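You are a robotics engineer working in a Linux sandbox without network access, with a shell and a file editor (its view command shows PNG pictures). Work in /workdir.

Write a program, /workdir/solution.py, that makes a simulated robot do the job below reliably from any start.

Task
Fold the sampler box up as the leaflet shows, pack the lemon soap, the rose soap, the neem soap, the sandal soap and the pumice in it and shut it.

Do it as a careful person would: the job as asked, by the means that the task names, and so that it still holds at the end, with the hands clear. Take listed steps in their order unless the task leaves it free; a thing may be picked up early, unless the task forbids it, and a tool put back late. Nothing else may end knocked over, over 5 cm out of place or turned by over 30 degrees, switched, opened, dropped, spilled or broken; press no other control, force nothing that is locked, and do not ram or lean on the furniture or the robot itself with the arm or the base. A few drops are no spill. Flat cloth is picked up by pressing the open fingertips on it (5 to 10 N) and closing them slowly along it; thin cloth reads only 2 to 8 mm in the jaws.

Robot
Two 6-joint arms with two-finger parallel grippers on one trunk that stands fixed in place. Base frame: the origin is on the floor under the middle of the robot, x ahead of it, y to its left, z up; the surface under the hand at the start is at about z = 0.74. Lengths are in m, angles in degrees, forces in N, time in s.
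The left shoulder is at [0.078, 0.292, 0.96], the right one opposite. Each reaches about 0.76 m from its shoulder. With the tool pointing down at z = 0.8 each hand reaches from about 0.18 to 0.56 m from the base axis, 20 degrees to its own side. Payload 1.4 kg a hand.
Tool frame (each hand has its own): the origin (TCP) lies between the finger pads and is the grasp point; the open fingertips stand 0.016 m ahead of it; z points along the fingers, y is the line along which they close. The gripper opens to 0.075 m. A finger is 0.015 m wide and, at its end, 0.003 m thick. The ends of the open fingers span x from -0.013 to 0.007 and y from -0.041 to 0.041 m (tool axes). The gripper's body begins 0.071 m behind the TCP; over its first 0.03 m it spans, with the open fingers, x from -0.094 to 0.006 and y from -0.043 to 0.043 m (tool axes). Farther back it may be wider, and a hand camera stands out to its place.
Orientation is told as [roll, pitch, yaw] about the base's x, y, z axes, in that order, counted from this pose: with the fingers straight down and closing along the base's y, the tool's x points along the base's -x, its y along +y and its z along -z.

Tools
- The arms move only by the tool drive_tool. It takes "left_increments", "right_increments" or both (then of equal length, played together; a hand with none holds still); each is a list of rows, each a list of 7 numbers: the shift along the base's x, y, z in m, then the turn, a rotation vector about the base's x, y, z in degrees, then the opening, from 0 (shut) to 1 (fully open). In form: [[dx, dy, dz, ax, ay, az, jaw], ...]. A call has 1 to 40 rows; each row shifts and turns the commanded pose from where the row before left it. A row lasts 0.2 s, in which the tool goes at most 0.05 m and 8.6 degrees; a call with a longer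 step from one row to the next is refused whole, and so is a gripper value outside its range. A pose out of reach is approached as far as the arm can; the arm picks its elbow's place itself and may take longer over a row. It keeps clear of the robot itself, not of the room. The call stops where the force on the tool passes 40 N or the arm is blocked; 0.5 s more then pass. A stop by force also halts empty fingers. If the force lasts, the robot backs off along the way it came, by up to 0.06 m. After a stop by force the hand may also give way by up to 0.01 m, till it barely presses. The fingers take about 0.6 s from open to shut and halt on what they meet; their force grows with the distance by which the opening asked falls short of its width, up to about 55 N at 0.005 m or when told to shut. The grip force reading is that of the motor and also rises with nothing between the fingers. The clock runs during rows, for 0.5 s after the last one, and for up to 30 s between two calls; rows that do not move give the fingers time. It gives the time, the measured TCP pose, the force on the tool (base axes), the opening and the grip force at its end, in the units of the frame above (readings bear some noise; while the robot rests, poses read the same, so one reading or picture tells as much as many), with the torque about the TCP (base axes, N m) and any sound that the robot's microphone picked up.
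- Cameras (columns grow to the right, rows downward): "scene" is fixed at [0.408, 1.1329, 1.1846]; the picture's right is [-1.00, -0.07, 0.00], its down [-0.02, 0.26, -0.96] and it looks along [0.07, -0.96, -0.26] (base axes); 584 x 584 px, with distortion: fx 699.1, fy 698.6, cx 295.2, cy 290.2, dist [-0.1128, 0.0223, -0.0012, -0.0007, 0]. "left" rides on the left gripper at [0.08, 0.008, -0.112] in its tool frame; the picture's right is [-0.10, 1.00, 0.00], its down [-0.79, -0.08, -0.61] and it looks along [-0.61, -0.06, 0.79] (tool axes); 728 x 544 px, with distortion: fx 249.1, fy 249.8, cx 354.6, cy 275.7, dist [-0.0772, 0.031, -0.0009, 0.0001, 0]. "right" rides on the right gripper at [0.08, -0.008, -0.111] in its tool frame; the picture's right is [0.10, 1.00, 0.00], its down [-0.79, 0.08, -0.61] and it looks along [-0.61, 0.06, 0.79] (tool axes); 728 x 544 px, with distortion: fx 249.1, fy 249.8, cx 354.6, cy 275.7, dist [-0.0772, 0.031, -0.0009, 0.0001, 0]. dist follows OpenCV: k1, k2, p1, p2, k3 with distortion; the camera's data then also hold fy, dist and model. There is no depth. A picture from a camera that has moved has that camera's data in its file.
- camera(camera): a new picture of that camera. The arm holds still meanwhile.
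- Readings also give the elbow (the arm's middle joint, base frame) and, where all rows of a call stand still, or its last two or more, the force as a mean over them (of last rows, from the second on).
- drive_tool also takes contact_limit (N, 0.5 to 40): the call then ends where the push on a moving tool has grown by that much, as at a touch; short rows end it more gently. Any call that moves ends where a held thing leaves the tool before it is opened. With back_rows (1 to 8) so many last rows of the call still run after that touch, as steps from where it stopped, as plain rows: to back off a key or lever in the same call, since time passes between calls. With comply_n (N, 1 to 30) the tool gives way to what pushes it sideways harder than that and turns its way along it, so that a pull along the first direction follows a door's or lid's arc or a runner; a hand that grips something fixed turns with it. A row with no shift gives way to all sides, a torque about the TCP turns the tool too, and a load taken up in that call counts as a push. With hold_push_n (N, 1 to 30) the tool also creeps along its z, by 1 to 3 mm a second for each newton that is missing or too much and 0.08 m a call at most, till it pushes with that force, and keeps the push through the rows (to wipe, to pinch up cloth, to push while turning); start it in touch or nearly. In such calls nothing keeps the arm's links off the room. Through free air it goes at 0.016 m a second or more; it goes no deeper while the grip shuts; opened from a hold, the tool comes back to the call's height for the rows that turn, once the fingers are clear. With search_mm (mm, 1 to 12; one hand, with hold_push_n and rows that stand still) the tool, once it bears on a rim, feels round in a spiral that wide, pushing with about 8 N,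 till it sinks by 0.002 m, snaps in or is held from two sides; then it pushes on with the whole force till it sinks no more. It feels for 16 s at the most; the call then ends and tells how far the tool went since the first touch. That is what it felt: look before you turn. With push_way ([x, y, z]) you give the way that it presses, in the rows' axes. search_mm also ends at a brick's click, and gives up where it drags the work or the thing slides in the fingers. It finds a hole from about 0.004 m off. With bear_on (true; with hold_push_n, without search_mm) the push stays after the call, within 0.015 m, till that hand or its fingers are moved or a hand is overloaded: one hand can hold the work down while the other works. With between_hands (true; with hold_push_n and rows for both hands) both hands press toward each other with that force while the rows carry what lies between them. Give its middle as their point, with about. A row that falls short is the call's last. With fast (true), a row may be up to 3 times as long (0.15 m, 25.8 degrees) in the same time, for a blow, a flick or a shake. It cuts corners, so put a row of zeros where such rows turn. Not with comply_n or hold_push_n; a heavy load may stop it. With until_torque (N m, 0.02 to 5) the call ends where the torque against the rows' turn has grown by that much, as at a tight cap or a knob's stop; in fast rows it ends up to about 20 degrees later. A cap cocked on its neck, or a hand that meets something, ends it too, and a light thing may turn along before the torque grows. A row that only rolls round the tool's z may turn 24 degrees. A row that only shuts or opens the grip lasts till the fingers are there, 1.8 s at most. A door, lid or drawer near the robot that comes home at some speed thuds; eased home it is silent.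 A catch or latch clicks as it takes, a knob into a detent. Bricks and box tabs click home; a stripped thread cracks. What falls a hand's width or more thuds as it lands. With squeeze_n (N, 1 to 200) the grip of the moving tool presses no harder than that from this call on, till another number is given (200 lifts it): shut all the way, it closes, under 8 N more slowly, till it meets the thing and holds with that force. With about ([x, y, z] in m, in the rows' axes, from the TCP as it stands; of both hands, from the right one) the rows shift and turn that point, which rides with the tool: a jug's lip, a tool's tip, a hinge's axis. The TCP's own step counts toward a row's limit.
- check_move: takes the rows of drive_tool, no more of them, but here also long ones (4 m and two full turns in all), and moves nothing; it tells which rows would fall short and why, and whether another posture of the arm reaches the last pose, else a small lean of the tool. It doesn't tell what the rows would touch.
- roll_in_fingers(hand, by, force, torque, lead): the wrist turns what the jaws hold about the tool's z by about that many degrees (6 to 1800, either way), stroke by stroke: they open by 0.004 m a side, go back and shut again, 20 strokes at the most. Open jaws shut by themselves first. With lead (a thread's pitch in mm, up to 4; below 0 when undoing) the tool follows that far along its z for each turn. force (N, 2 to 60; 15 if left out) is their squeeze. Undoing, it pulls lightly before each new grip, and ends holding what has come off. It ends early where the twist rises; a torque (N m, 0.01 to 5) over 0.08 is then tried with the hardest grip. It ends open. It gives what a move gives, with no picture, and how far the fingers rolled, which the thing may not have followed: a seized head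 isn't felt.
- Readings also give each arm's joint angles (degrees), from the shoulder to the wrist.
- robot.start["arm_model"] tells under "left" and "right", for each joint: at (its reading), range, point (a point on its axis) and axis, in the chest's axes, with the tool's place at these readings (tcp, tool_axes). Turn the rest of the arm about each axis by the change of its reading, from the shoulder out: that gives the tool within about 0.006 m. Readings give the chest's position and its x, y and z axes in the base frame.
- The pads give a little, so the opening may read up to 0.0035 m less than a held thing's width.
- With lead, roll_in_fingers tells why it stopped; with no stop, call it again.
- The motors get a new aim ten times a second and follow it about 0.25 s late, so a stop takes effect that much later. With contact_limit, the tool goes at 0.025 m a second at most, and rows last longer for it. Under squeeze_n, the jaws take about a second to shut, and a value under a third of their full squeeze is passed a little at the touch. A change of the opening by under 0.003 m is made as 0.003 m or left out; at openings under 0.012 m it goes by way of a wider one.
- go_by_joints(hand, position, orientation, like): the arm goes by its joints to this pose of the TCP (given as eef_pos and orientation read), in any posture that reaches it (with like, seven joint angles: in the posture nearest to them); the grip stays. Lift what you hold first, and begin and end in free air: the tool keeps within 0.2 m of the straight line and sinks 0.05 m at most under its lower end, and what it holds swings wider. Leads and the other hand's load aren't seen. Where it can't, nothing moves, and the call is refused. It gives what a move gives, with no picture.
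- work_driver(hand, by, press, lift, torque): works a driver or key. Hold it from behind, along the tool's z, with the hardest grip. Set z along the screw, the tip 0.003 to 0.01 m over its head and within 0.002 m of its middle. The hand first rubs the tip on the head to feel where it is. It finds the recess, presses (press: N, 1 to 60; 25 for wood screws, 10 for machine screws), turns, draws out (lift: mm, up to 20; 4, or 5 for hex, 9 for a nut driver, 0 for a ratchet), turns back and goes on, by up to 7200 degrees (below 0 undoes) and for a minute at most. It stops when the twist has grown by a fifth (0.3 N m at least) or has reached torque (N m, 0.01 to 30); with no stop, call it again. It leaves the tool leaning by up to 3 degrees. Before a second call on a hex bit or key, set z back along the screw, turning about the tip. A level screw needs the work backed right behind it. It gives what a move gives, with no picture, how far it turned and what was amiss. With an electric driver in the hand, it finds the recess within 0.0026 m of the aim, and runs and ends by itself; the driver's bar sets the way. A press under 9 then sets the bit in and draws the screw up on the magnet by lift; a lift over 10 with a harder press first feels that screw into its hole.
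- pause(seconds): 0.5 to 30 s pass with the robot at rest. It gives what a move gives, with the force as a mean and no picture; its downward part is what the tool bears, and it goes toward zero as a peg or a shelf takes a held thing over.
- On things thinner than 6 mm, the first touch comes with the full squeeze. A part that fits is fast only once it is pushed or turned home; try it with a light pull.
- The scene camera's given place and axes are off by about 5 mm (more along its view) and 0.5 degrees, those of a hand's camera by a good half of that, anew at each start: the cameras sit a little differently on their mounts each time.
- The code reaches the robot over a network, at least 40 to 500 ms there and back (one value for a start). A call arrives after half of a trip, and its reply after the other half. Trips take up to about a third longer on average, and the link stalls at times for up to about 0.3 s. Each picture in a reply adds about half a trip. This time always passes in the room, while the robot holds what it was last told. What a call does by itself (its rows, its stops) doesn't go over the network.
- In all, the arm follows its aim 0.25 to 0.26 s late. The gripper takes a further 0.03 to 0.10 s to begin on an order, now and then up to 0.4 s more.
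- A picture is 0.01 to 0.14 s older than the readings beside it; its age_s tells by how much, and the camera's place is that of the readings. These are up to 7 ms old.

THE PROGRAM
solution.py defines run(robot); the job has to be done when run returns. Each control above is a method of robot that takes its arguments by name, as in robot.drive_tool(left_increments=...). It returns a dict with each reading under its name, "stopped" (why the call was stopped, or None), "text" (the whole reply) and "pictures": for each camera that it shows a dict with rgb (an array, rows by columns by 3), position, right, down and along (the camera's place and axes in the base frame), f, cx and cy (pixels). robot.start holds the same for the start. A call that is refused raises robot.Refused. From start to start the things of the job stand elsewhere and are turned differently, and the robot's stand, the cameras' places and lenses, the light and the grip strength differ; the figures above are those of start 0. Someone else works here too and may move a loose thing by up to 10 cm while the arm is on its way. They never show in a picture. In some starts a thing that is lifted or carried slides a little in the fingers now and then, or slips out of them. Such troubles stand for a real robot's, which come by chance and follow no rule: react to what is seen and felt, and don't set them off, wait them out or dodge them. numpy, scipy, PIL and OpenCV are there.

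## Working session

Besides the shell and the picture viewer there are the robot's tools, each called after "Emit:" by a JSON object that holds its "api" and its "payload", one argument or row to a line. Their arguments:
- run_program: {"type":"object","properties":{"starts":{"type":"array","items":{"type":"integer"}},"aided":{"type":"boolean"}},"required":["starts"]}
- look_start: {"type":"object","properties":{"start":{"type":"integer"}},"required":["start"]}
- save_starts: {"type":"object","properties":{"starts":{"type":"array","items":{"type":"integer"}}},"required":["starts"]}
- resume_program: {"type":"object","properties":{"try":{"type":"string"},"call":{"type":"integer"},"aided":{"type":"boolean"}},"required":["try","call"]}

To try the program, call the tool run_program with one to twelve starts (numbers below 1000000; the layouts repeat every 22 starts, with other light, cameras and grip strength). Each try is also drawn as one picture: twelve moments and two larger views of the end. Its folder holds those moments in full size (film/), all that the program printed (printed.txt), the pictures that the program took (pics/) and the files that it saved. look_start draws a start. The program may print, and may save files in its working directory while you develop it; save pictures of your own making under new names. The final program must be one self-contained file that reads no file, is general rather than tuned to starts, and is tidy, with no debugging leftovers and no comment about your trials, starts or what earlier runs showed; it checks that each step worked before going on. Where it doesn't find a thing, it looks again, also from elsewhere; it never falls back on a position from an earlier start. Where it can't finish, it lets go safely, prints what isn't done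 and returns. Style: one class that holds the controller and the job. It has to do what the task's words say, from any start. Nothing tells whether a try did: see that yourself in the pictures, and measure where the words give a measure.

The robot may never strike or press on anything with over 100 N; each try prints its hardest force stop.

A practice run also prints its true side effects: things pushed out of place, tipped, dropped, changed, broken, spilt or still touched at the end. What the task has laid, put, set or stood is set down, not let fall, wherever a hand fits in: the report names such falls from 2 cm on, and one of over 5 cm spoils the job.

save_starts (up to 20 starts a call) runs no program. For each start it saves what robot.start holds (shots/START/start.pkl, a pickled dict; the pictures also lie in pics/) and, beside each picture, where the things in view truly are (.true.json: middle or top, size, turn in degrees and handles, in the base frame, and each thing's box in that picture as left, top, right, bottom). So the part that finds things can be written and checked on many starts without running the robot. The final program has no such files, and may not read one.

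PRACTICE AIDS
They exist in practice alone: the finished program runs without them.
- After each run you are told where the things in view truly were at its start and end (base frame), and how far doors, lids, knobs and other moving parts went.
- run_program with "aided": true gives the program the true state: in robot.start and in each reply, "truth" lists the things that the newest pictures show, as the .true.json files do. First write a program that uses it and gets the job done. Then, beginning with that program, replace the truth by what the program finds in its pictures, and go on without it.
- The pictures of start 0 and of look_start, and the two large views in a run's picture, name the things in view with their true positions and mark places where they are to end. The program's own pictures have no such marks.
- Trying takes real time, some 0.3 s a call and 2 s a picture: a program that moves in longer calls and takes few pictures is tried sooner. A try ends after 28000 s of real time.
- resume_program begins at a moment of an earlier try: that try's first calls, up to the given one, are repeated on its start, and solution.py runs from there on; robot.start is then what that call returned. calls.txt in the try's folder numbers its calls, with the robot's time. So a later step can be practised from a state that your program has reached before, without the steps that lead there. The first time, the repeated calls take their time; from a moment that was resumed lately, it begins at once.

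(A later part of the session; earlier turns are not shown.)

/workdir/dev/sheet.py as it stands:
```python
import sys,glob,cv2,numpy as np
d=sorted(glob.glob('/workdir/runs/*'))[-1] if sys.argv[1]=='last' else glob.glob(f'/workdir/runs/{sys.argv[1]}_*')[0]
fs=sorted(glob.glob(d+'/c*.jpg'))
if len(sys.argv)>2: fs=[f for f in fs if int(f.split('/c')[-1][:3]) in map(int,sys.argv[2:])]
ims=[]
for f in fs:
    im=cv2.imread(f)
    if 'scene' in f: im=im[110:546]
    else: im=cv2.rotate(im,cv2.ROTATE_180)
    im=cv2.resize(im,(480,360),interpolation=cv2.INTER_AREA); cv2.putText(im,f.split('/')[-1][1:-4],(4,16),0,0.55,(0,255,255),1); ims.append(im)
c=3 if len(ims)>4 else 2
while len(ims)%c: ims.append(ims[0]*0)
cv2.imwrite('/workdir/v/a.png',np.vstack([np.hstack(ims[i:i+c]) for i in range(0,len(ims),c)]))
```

Emit:
{"api": "resume_program", "payload": {
  "try": "032_start20",
  "call": 103,
  "aided": true
}}

```text
start 20: the program crashed; ended at 295 s after 20 calls; force stops 0; side effects: sampler left side is still touched; picture: runs/033_start20/film.png
truly, at the start (base frame, m): sampler box middle [0.349, -0.086, 0.741], turned -91.0 degrees; lemon soap middle [0.315, 0.197, 0.749], turned 10.0 degrees; sampler box inside top [0.35, -0.086, 0.743], turned -91.0 degrees; rose soap middle [0.394, -0.285, 0.749], turned 177.0 degrees; neem soap middle [0.589, 0.128, 0.749], turned 51.0 degrees; sandal soap middle [0.283, -0.295, 0.749], turned -59.0 degrees; pumice middle [0.36, 0.101, 0.749], turned -167.0 degrees; sampler box right side middle [0.347, -0.192, 0.741], turned to -0.0 degrees (shut 90.0, open 0.0); sampler box left front ear middle [0.26, 0.022, 0.741], turned to -0.0 degrees (shut 90.0, open 0.0); sampler box left side middle [0.35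, 0.021, 0.741], turned to -0.0 degrees (shut 90.0, open 0.0); sampler box right front ear middle [0.257, -0.19, 0.741], turned to -0.0 degrees (shut 90.0, open 0.0); sampler box right back ear middle [0.436, -0.193, 0.741], turned to 0.0 degrees (shut 90.0, open 0.0); sampler box front wall middle [0.259, -0.084, 0.741], turned to -0.0 degrees (shut 90.0, open 0.0); sampler box back wall middle [0.438, -0.087, 0.741], turned to -0.0 degrees (shut 90.0, open 0.0); sampler box wall top middle [0.232, -0.084, 0.741], turned to -0.0 degrees (shut 90.0, open 0.0); sampler box inner wall middle [0.204, -0.083, 0.741], turned to 0.0 degrees (shut 90.0, open 0.0)
truly, at the end (base frame, m): sampler box middle [0.352, -0.079, 0.745], turned -91.0 degrees; lemon soap middle [0.315, 0.197, 0.749], turned 10.0 degrees; sampler box inside top [0.354, -0.079, 0.747], turned -91.0 degrees; rose soap middle [0.394, -0.285, 0.749], turned 177.0 degrees; neem soap middle [0.589, 0.128, 0.749], turned 51.0 degrees; sandal soap middle [0.283, -0.295, 0.749], turned -59.0 degrees; pumice middle [0.36, 0.101, 0.749], turned -167.0 degrees; sampler box left side middle [0.354, 0.004, 0.766], turned to 88.2 degrees (shut 90.0, open 0.0); sampler box left front ear middle [0.292, -0.023, 0.768], turned to 89.8 degrees (shut 90.0, open 0.0); sampler box left back ear middle [0.416, -0.025, 0.768], turned to 88.2 degrees (shut 90.0, open 0.0); sampler box inner wall middle [0.295, -0.076, 0.772], turned to 105.9 degrees (shut 90.0, open 0.0); sampler box wall top middle [0.291, -0.075, 0.795], turned to 70.0 degrees (shut 90.0, open 0.0); sampler box front wall middle [0.287, -0.076, 0.77], turned to 89.6 degrees (shut 90.0, open 0.0); sampler box right lid wing middle [0.525, -0.178, 0.761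], turned to 0.2 degrees (shut 90.0, open 0.0); sampler box back wall middle [0.441, -0.081, 0.748], turned to 7.3 degrees (shut 90.0, open 0.0); sampler box right back ear middle [0.412, -0.133, 0.772], turned to 90.3 degrees (shut 90.0, open 0.0)
truly, parts that move: sampler box right side turns from 90 (shut) to 0 (open) degrees: -0 at the start, -0 to 90.4 on the way, 90.4 at the end; sampler box left front ear turns from 90 (shut) to 0 (open) degrees: -0 at the start, -0 to 90 on the way, 89.8 at the end; sampler box left side turns from 90 (shut) to 0 (open) degrees: -0 at the start, -0 to 91.8 on the way, 88.2 at the end; sampler box right front ear turns from 90 (shut) to 0 (open) degrees: -0 at the start, -0 to -0 on the way, -0 at the end; sampler box right back ear turns from 90 (shut) to 0 (open) degrees: 0 at the start, 0 to 90.3 on the way, 90.3 at the end; sampler box front wall turns from 90 (shut) to 0 (open) degrees: -0 at the start, -0 to 90.5 on the way, 89.6 at the end; sampler box back wall turns from 90 (shut) to 0 (open) degrees: -0 at the start, -0.8 to 7.3 on the way, 7.3 at the end; sampler box wall top turns from 90 (shut) to 0 (open) degrees: -0 at the start, -0 to 97.3 on the way, 70 at the end
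Traceback (most recent call last):
  File "solution.py", line 401, in run
    D.back(-1); D.cam('scene'); D.cam('right'); print(D.truth['lid'], D.truth['lid flap'])
                                                                      ~~~~~~~^^^^^^^^^^^^
KeyError: 'lid flap'
```

```bash
cd /workdir; cat $(ls -d runs/* | tail -1)/log.txt | cut -c1-260 | sed -E 's/ (LBE|LFE|RBE|RFE|LS|RS|FW)=(8[7-9]|9[0-3])//g'; python3 dev/sheet.py last
```

```text
#107 r -60,-35,52 at -63.5,-37.4,51.6 F-1,-1,24   B[408, -84, 741] -91 t0 BW=3 IW=108 WT=70
[]
#108 r -60,-35,90 at -60.7,-34.6,87.9 F1,1,0   B[405, -85, 742] -91 t0 BW=2 IW=108 WT=70
#112 l -10,83,19 at -9.2,82.0,20.3 F-1,1,1   B[404, -84, 747] -91 t4 BW=2 IW=108 WT=70
#113 l -55,83,20 at -55.5,83.2,21.1 F1,-1,-0   B[358, -82, 745] -91 t3 IW=108 WT=70
#114 l -18,83,35 at -19.2,83.3,35.1 F1,-1,2   B[352, -80, 764] -92 t17 BW=-1 IW=108 WT=70
#116 r 190,-100,22 at 188.2,-102.0,20.7 F3,0,-0   B[351, -80, 764] -92 t17 BW=-1 IW=107 WT=70
#117 l -10,83,19 at -13.4,85.6,18.2 F-3,1,11   B[353, -79, 751] -91 t6 BW=6 IW=107 L=4 RLW=1 WT=70
#118 r 139,-100,83 at 144.7,-102.9,80.8 F4,-4,-0   B[352, -79, 751] -92 t6 IW=107 L=11 RLW=8 WT=70
#119 r 56,-100,109 at 51.3,-101.1,105.5 F1,0,-0   B[352, -79, 745] -92 t3 BW=7 IW=107 WT=70
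#120 pause 4 B[352, -79, 745] -92 t3 BW=7 IW=106 WT=70
#121 r 164,-150,93 at 162.0,-149.6,91.6 F-3,1,-2   B[352, -79, 745] -91 t3 BW=7 IW=106 WT=70
```

```bash
cd /workdir && ls && ls dev runs && wc -l dev/*.py
```

```text
dev
pics
runs
shots
solution.py
start0
v
dev:
base.py
cal.py
calfit.py
calmodel.py
e1.py
e10.py
e11.py
e12.py
e13.py
e14.py
e15.py
e16.py
e17.py
e18.py
e19.py
e2.py
e20.py
e3.py
e4.py
e5.py
e6.py
e7.py
e8.py
e9.py
env.py
flat.py
gaps.py
geo.py
kin.py
mk.sh
ops.py
plan.py
sheet.py
stiff.py
tips.py

runs:
002_start2
004_start5
005_start22
006_start22
007_start7
008_start20
009_start20
010_start20
011_start20
012_start20
013_start20
014_start20
015_start20
016_start20
017_start20
018_start20
019_start20
020_start20
021_start20
022_start20
023_start20
024_start20
025_start20
026_start20
027_start20
028_start20
029_start20
030_start20
031_start20
032_start20
033_start20
   68 dev/base.py
   87 dev/cal.py
   19 dev/calfit.py
   40 dev/calmodel.py
   20 dev/e1.py
    8 dev/e10.py
   15 dev/e11.py
    7 dev/e12.py
   20 dev/e13.py
    8 dev/e14.py
   11 dev/e15.py
    9 dev/e16.py
    3 dev/e17.py
    9 dev/e18.py
    8 dev/e19.py
   11 dev/e2.py
    5 dev/e20.py
   26 dev/e3.py
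   14 dev/e4.py
   20 dev/e5.py
   22 dev/e6.py
   20 dev/e7.py
    9 dev/e8.py
   23 dev/e9.py
    7 dev/env.py
   42 dev/flat.py
    8 dev/gaps.py
   36 dev/geo.py
   36 dev/kin.py
  112 dev/ops.py
   12 dev/plan.py
   13 dev/sheet.py
   19 dev/stiff.py
   16 dev/tips.py
  783 total
```

```bash
cd /workdir && cat dev/base.py dev/kin.py dev/geo.py dev/cal.py
```

```text
import numpy as np, cv2, time, os, pickle
from scipy.spatial.transform import Rotation as Rot
np.set_printoptions(precision=4, suppress=True, linewidth=200)
R0 = np.diag([-1.0, 1.0, -1.0])
def rpy2R(o): return Rot.from_euler('xyz', o, degrees=True).as_matrix() @ R0
def R2rpy(R): return Rot.from_matrix(R @ R0).as_euler('xyz', degrees=True)
def rot(axis, deg):
    a = np.array(axis, float); return Rot.from_rotvec(a / np.linalg.norm(a) * np.radians(deg)).as_matrix()
def pixray(pic, uv):
    K = np.array([[pic['f'], 0, pic['cx']], [0, pic['fy'], pic['cy']], [0, 0, 1]])
    n = cv2.undistortPointsIter(np.array(uv, float).reshape(-1, 1, 2), K, np.array(pic['dist'], float), None, None, (3, 40, 1e-9)).reshape(-1, 2)
    return n[:, :1] * np.array(pic['right']) + n[:, 1:] * np.array(pic['down']) + np.array(pic['along'])
def onplane(pic, uv, z=0.74):
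    d = pixray(pic, uv); p = np.array(pic['position'])
    return p + d * ((z - p[2]) / d[:, 2:])
def proj(pic, P):
    q = np.atleast_2d(P) - np.array(pic['position'])
    z = q @ np.array(pic['along']); x = q @ np.array(pic['right']) / z; y = q @ np.array(pic['down']) / z
    k1, k2, p1, p2, k3 = pic['dist']; r2 = x * x + y * y; f = 1 + k1 * r2 + k2 * r2 * r2
    return np.stack([pic['f'] * (x * f + 2 * p1 * x * y + p2 * (r2 + 2 * x * x)) + pic['cx'], pic['fy'] * (y * f + p1 * (r2 + 2 * y * y) + 2 * p2 * x * y) + pic['cy']], 1)

HANDS = ('left', 'right')
class Dev:
    def __init__(self, robot):
        self.robot = robot; self.r = robot.start; self.log = []; self.n = 0
        self.cmd = {h: [np.array(self.r[h + '_eef_pos']), rpy2R(self.r[h + '_orientation'])] for h in HANDS}
        self.jaw = {h: min(1, self.r[h + '_gripper_width'] / 0.075) for h in HANDS}
        self.truth = {}
        self.note(self.r)
    def note(self, r):
        for t in r.get('truth') or []: self.truth[t['name'].replace('sampler box ', '')] = t
        self.seen = [t['name'].replace('sampler box ', '') for t in r.get('truth') or []]
    def pose(self, h): return np.array(self.r[h + '_eef_pos']), rpy2R(self.r[h + '_orientation'])
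    def angles(self):
        ab = lambda n: ''.join(w[0] for w in n.split()).upper()
        b = self.truth.get('sampler box', {})
        return f"B{[round(c * 1000) for c in b.get('centre', [])]} {b.get('yaw'):.0f} t{b.get('tilt')} " + ' '.join(f"{ab(n)}={self.truth[n]['now']:.0f}" for n in sorted(self.seen) if abs(self.truth[n].get('now', 0)) > 0.5)
    def drive(self, paths, step=0.03, turn=7, quiet=False, **k):
        """paths: hand -> list of (p, R, jaw)"""
        rows = {h: [] for h in paths}; cur = {h: self.cmd[h] + [self.jaw[h]] for h in paths}
        for i in range(max(len(v) for v in paths.values())):
            tg = {h: v[min(i, len(v) - 1)] for h, v in paths.items()}
            d = {h: (np.array(tg[h][0]) - cur[h][0], Rot.from_matrix(tg[h][1] @ cur[h][1].T).as_rotvec(degrees=True)) for h in paths}
            n = int(max(max(1, np.ceil(np.linalg.norm(a) / step - 1e-6), np.ceil(np.linalg.norm(w) / turn - 1e-6)) for a, w in d.values()))
            for h in paths:
                j = cur[h][2] if tg[h][2] is None else tg[h][2]
                rows[h] += [[*map(float, d[h][0] / n), *map(float, d[h][1] / n), float(cur[h][2] + (j - cur[h][2]) * (m + 1) / n)] for m in range(n)]
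                cur[h] = [np.array(tg[h][0], float), tg[h][1], j]
        N = len(next(iter(rows.values())))
        for a in range(0, N, 40):
            self.r = r = self.robot.drive_tool(**{h + '_increments': rows[h][a:a + 40] for h in paths}, **k); self.n += 1
            if r['stopped']: break
        self.note(r)
        extra = [l for l in r['text'].split('\n') if not l.startswith(('left_', 'right_', 'chest', 'clock', 'left joints', 'right joints', 'truth'))]
        for h in paths:
            self.cmd[h] = cur[h][:2]; self.jaw[h] = cur[h][2]
            p, R = self.pose(h)
            if not quiet: print(f"#{self.n} {h[0]} {p} err {np.round((p - cur[h][0]) * 1000, 1)} rot {np.round(Rot.from_matrix(R @ cur[h][1].T).as_rotvec(degrees=True), 1)} F {r[h + '_wrist_force']} w {r[h + '_gripper_width']}", r['stopped'] or '', ' | '.join(extra)[:300])
            if (r['stopped'] and (f'({h} hand)' in r['text'] or 'hand)' not in r['text'])) or 'out of reach' in r['text']: self.cmd[h] = [p, R]
        return r
    def go(self, h, p, R=None, jaw=None, **k):
        return self.drive({h: [(p, self.cmd[h][1] if R is None else R, jaw)]}, **k)
    def cam(self, c, tag=None):
        r = self.robot.camera(camera=c); self.n += 1; self.note(r)
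        pic = r['pictures'][c]
        self.log.append(dict(n=self.n, cam=c, tag=tag, pic={k: v for k, v in pic.items() if k != 'rgb'}, read={k: v for k, v in self.r.items() if k not in ('pictures', 'text', 'truth')}, truth=r.get('truth')))
        pickle.dump(self.log, open('log.pkl', 'wb')); cv2.imwrite(f'c{self.n:03d}_{c}.jpg', pic['rgb'][..., ::-1], [cv2.IMWRITE_JPEG_QUALITY, 97])
        return pic
import numpy as np, math
def Rx(a): c, s = math.cos(math.radians(a)), math.sin(math.radians(a)); return np.array([[1, 0, 0], [0, c, -s], [0, s, c]])
def Ry(a): c, s = math.cos(math.radians(a)), math.sin(math.radians(a)); return np.array([[c, 0, s], [0, 1, 0], [-s, 0, c]])
def Rz(a): c, s = math.cos(math.radians(a)), math.sin(math.radians(a)); return np.array([[c, -s, 0], [s, c, 0], [0, 0, 1]])
SG = {'left': 1, 'right': -1}
LO = np.array([-148, -88, 2, -88, 2, -118.]); HI = np.array([173, 118, 175, 88, 178, 118.])
TIP = np.array([0.044, 0, 0.1663])
def fk(h, q, full=False):
    sg = SG[h]; R1 = Rz(-sg * q[0]); sh = np.array([0.06, 0.3 * sg, 0.96]) + R1 @ [0.02, 0, 0]
    R2 = R1 @ Ry(q[1]); el = sh + R2 @ [0, 0, 0.264]
    R3 = R2 @ Ry(q[2]); wr = el + R3 @ [-0.06, 0, 0.245]
    R4 = R3 @ Ry(q[3]); w5 = wr + R4 @ [0, 0, 0.074]
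    R5 = R4 @ Rx(-sg * (q[4] - 90)); R6 = R5 @ Rz(-sg * q[5])
    if full: return w5 + R6 @ TIP, R6, [sh, el, wr, w5], [R1, R2, R3, R4, R5]
    return w5 + R6 @ TIP, R6
def ik(h, p, R):
    """joint angles and margin (degrees to the nearest limit; negative when out of reach)"""
    sg = SG[h]; w = np.asarray(p) - R @ TIP - [0.06, 0.3 * sg, 0.96]
    psi = math.degrees(math.atan2(w[1], w[0])); M = Rz(-psi) @ R
    b = -math.degrees(math.asin(max(-1, min(1, M[1, 2])))); phi = math.degrees(math.atan2(M[0, 2], M[2, 2])) % 360
    N = (Ry(phi) @ Rx(b)).T @ M; c = math.degrees(math.atan2(N[1, 0], N[0, 0]))
    r = math.hypot(w[0], w[1]) - 0.02 - 0.074 * math.sin(math.radians(phi)); z = w[2] - 0.074 * math.cos(math.radians(phi))
    L1, L2, off = 0.264, math.hypot(0.06, 0.245), math.degrees(math.atan2(0.06, 0.245))
    k = (r * r + z * z - L1 * L1 - L2 * L2) / (2 * L1 * L2)
    e = math.acos(max(-1, min(1, k)))
    q2 = math.degrees(math.atan2(r, z) - math.atan2(L2 * math.sin(e), L1 + L2 * math.cos(e))); q3 = math.degrees(e) + off
    q = np.array([-sg * psi, q2, q3, phi - q2 - q3, 90 - sg * b, -sg * c])
    m = min((q - LO).min(), (HI - q).min(), math.degrees(e) - 15 if k < 1 else -15 - 300 * (k - 1))
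    return q, m
def q6(r, h): return np.delete(np.array(r[h + '_joint angles']), 2)
KQ = np.array([320, 380, 300, 20, 15, 10.])
def jac(h, q, pt=None):
    p, R, (sh, el, wr, w5), (R1, R2, R3, R4, R5) = fk(h, q, True); sg = SG[h]; b = np.array([0.06, 0.3 * sg, 0.92])
    if pt is not None: p = p + R @ pt
    ax = [-sg * np.eye(3)[2], R1[:, 1], R1[:, 1], R1[:, 1], -sg * R4[:, 0], -sg * R[:, 2]]
    return np.array([np.r_[np.cross(a, p - o), a] for a, o in zip(ax, [b, sh, el, wr, w5, w5])]).T
def ring(c, a, r, lo, hi, n=10):
    a = np.array(a, float); u = np.cross(a, [0.3, 0.5, 0.81]); u /= np.linalg.norm(u); v = np.cross(a, u); t = np.arange(n) * 2 * np.pi / n
    return np.vstack([np.array(c) + a * s + r * (np.cos(t)[:, None] * u + np.sin(t)[:, None] * v) for s in (lo, hi)])
def cuboid(x, y, z): return np.array([[a, b, c] for a in x for b in y for c in z], float)
FINGER = [(16, -8, 4, 2.5), (-8, -28, 5, 6.5), (-28, -46, 6, 15), (-40, -58, 6, 20), (-56, -94, 6, 24)]
def gripper_parts(w):
    P = {}
    for s in (1, -1):
        for i in range(4): P[f'finger{s}_{i}'] = np.array([[x, s * (w / 2 + y), z] for z, a, b, t in FINGER[i:i + 2] for x in (a, b) for y in (0, t)], float)
        P[f'base{s}'] = cuboid((-94, 6), (s * w / 2, s * (w / 2 + 24)), (-56, -72))
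    P['body'] = cuboid((-96, 8), (-43, 43), (-62, -92)); P['motor'] = ring((-44, 0, 0), (0, 0, 1), 30, -92, -195)
    P['boom'] = np.vstack([cuboid((-15,), (-10, 10), (-112, -124)), cuboid((75,), (-10, 10), (-112, -124))]); P['cam'] = cuboid((72, 102), (-18, 18), (-103, -133))
    return P
def arm_parts(h, p, R, w):
    q = ik(h, p, R)[0]; _, _, (sh, el, wr, w5), (R1, R2, R3, R4, R5) = fk(h, q, True)
    P = {k: p + v @ R.T / 1000 for k, v in gripper_parts(w).items()}
    P['j5'] = w5 + ring((0, 0, 0), (1, 0, 0), 31, -100, 30) @ R4.T / 1000
    P['link4'] = wr + cuboid((-35, 35), (-35, 35), (-30, 60)) @ R4.T / 1000
    P['fore'] = el + cuboid((-88, -32), (-30, 30), (30, 245)) @ R3.T / 1000
    return P
def draw_parts(im, pic, P, col=(0, 255, 255), k=1):
    for v in P.values():
        if ((v - pic['position']) @ pic['along']).min() < 0.01: continue
        cv2.polylines(im, [(cv2.convexHull((proj(pic, v) * k).astype(np.float32)) * 16).astype(np.int32)], True, col, 1, cv2.LINE_AA, 4)
def gap(A, B):
    from scipy.optimize import nnls
    c = A.mean(0); M = np.zeros((5, len(A) + len(B))); M[:3] = np.c_[(A - c).T, -(B - c).T]; M[3, :len(A)] = 100; M[4, len(A):] = 100
    x, _ = nnls(M, np.array([0, 0, 0, 100, 100.]), maxiter=2000); return np.linalg.norm(M[:3] @ x)
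def gaps(P, Q, lim=0.03):
    out = []
    for a, A in P.items():
        for b, B in Q.items():
            if (A.min(0) - B.max(0)).max() > lim or (B.min(0) - A.max(0)).max() > lim: continue
            g = gap(A, B)
            if g < lim: out.append((round(g * 1000, 1), a, b))
    return sorted(out)
def cal_basis(h, q):
    p, R, (sh, el, wr, w5), (R1, R2, R3, R4, R5) = fk(h, q, True); b = np.array([0.06, 0.3 * SG[h], 0.92]); I = np.eye(3)
    tw = lambda a, o: np.r_[np.cross(a, p - o) * 17.453, a]; lin = lambda a: np.r_[a, 0, 0, 0]
    J = [tw(a, o) for a, o in zip([I[2], R1[:, 1], R1[:, 1], R1[:, 1], R4[:, 0], R[:, 2]], [b, sh, el, wr, w5, w5])]
    return np.array([j * s for j, s in zip(J, [1.5, 1.5, 1.5, 4, 4, 4])] + [lin(a) * 8 for a in I] + [lin(a) * 1 for a in R.T] + [tw(a, p) * 0.4 for a in R.T] + [tw(a, b) * 0.7 for a in I[:2]]).T
class Cal:
    S = np.diag([2, 2, 1.5, 0.25, 0.25, 0.25]) ** 2
    def __init__(self, h): self.h = h; self.Q = []; self.Y = []; self.mount = np.zeros(3)
    def add(self, read, pic, x):
        h = self.h; p, R = np.array(read[h + '_eef_pos']), rpy2R(read[h + '_orientation'])
        dR = Rot.from_rotvec(x[3:]).as_matrix(); pt = pic['position'] + x[:3] + dR @ (p + R @ self.mount - pic['position'])
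        self.Q.append(ik(h, p, R)[0]); self.Y.append(np.r_[(pt - p) * 1000, np.degrees(x[3:])])
    def solve(self):
        Q = np.array(self.Q); self.A = np.vstack([cal_basis(self.h, q) for q in Q])
        K = self.A @ self.A.T + np.kron(np.exp(-0.5 * ((Q[:, None] - Q[None]) ** 2).sum(2) / 25 ** 2), self.S) + np.diag(np.tile([0.8, 0.8, 0.6, 0.2, 0.2, 0.15], len(Q)) ** 2)
        self.al = np.linalg.solve(K, np.ravel(self.Y)); self.th = self.A.T @ self.al
    def err(self, p, R):
        q = ik(self.h, p, R)[0]
        return cal_basis(self.h, q) @ self.th + self.S @ (np.exp(-0.5 * ((np.array(self.Q) - q) ** 2).sum(1) / 25 ** 2) @ self.al.reshape(-1, 6))
    def true(self, p, R):
        e = self.err(p, R); return p + e[:3] / 1000, Rot.from_rotvec(e[3:], degrees=True).as_matrix() @ R
    def read(self, pt, Rt):
        p, R = pt, Rt
        for _ in range(3):
            e = self.err(p, R); p, R = pt - e[:3] / 1000, Rot.from_rotvec(-e[3:], degrees=True).as_matrix() @ Rt
        return p, R
def load_cal(d):
    C = {h: Cal(h) for h in HANDS}; M = pickle.load(open(d + '/M.pkl', 'rb'))
    for h in HANDS:
        T = []
        for l, x, *_ in M:
            if l['cam'] != h: continue
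            im = cv2.imread(f"{d}/c{l['n']:03d}_{h}.jpg"); p, R = np.array(l['read'][h + '_eef_pos']), rpy2R(l['read'][h + '_orientation']); w = l['read'][h + '_gripper_width']
            uv = find_tips(l['pic'], im, p, R, w)
            if uv is not None: T.append(R.T @ (tip_place(l['pic'], uv, R, w) - p))
        C[h].mount = np.median(T, 0) - [0.0056, 0, 0.0155]
        for l, x, *_ in M:
            if l['cam'] == h: C[h].add(l['read'], l['pic'], x)
        C[h].solve()
    return C
TIPC = np.array([-0.002, 0, 0.016])
def ori(yaw=0, tilt=0, toward=0):
    """fingers down, turned by yaw; then the body leans by tilt toward the heading 'toward'"""
    return Rz(toward) @ Ry(tilt) @ Rz(-toward) @ Rz(yaw) @ R0
class Exp(Dev):
    def __init__(self, robot, resume=None, cal='/workdir/runs/008_start20'):
        super().__init__(robot); import sys; sys.stdout = open('log.txt', 'w', buffering=1)
        f = cal + '/cal.pkl'
        if not os.path.exists(f): pickle.dump({h: c.__dict__ for h, c in load_cal(cal).items()}, open(f, 'wb'))
        self.C = {h: Cal(h) for h in HANDS}
        for h, d in pickle.load(open(f, 'rb')).items(): self.C[h].__dict__ = d
        self.states = {}
        if resume:
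            import glob
            st = pickle.load(open(glob.glob(f'/workdir/runs/{resume[0]:03d}_*')[0] + '/states.pkl', 'rb')); self.n = resume[1]
            self.states = {k: v for k, v in st.items() if k <= self.n}
            self.cmd, self.jaw, self.truth, self.r = pickle.loads(st[self.n])
        self.frame()
    def save(self):
        self.states[self.n] = pickle.dumps((self.cmd, self.jaw, self.truth, {k: v for k, v in self.r.items() if k != 'pictures'})); pickle.dump(self.states, open('states.pkl', 'wb'))
    def drive(self, *a, **k):
        r = super().drive(*a, **k); self.save(); return r
    def cam(self, *a, **k):
        r = super().cam(*a, **k); self.save(); return r
    def pause(self, t):
        self.r = self.robot.pause(seconds=t); self.n += 1; self.note(self.r); self.save(); print(f'#{self.n} pause {t}', self.angles())
    def frame(self):
        b = self.truth['sampler box']; self.pb = np.array(b['centre'][:2] + [0.74]); self.Rb = Rz(b['yaw'] + 90)
    def wp(self, h, tip, R, jaw=None, off=TIPC, f=None):
        """tip (mm, box frame, z from the table)"""
        Rw = self.Rb @ R; p, Rr = self.C[h].read(self.pb + self.Rb @ np.array(tip) / 1000 - Rw @ off, Rw)
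        q, m = ik(h, p, Rr)
        if f is not None and m > -10:
            p, Rr = fk(h, q + np.degrees(jac(h, q, off)[:3].T @ (self.Rb @ np.array(f, float)) / KQ)); m = ik(h, p, Rr)[1]
        if m < 2: print('   REACH', h, tip, np.round(ik(h, p, Rr)[0]))
        return p, Rr, jaw
    def tip(self, h, off=TIPC):
        p, R = self.C[h].true(*self.pose(h)); return np.round(self.Rb.T @ (p + R @ off - self.pb) * 1000, 1)
    def mv(self, paths, say=True, **k):
        r = self.drive({h: [self.wp(h, *w) for w in ws] for h, ws in paths.items()}, quiet=True, **k)
        if "out of reach" in r["text"] and not getattr(self, "lax", 0): print(self.n, r["text"][r["text"].index("out of reach") - 12:][:200], self.angles()); raise StopIteration
        extra = [l for l in r['text'].split('\n') if not l.startswith(('left_', 'right_', 'chest', 'clock', 'left joints', 'right joints', 'truth', 'stop'))]
        if say or r['stopped']: print(f'#{self.n}', *[f"{h[0]} {','.join('%.0f' % a for a in ws[-1][0])} at {','.join('%.1f' % a for a in self.tip(h, *ws[-1][3:4]))} F{','.join('%.0f' % a for a in self.Rb.T @ r[h + '_wrist_force'])}" for h, ws in paths.items()], (r['stopped'] or '')[:70], ' | '.join(extra)[:200], self.angles())
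        return r
    def home(self, h, tip, R, jaw=None):
        b = self.wp(h, tip, R); qa, qb = ik(h, *self.cmd[h])[0], ik(h, *b[:2])[0]; n = int(max(1, np.abs(qb - qa).max() / 7))
        self.drive({h: [(*fk(h, qa + (qb - qa) * (i + 1) / n), jaw) for i in range(n)]}, quiet=True, step=0.045, turn=8.4)
```

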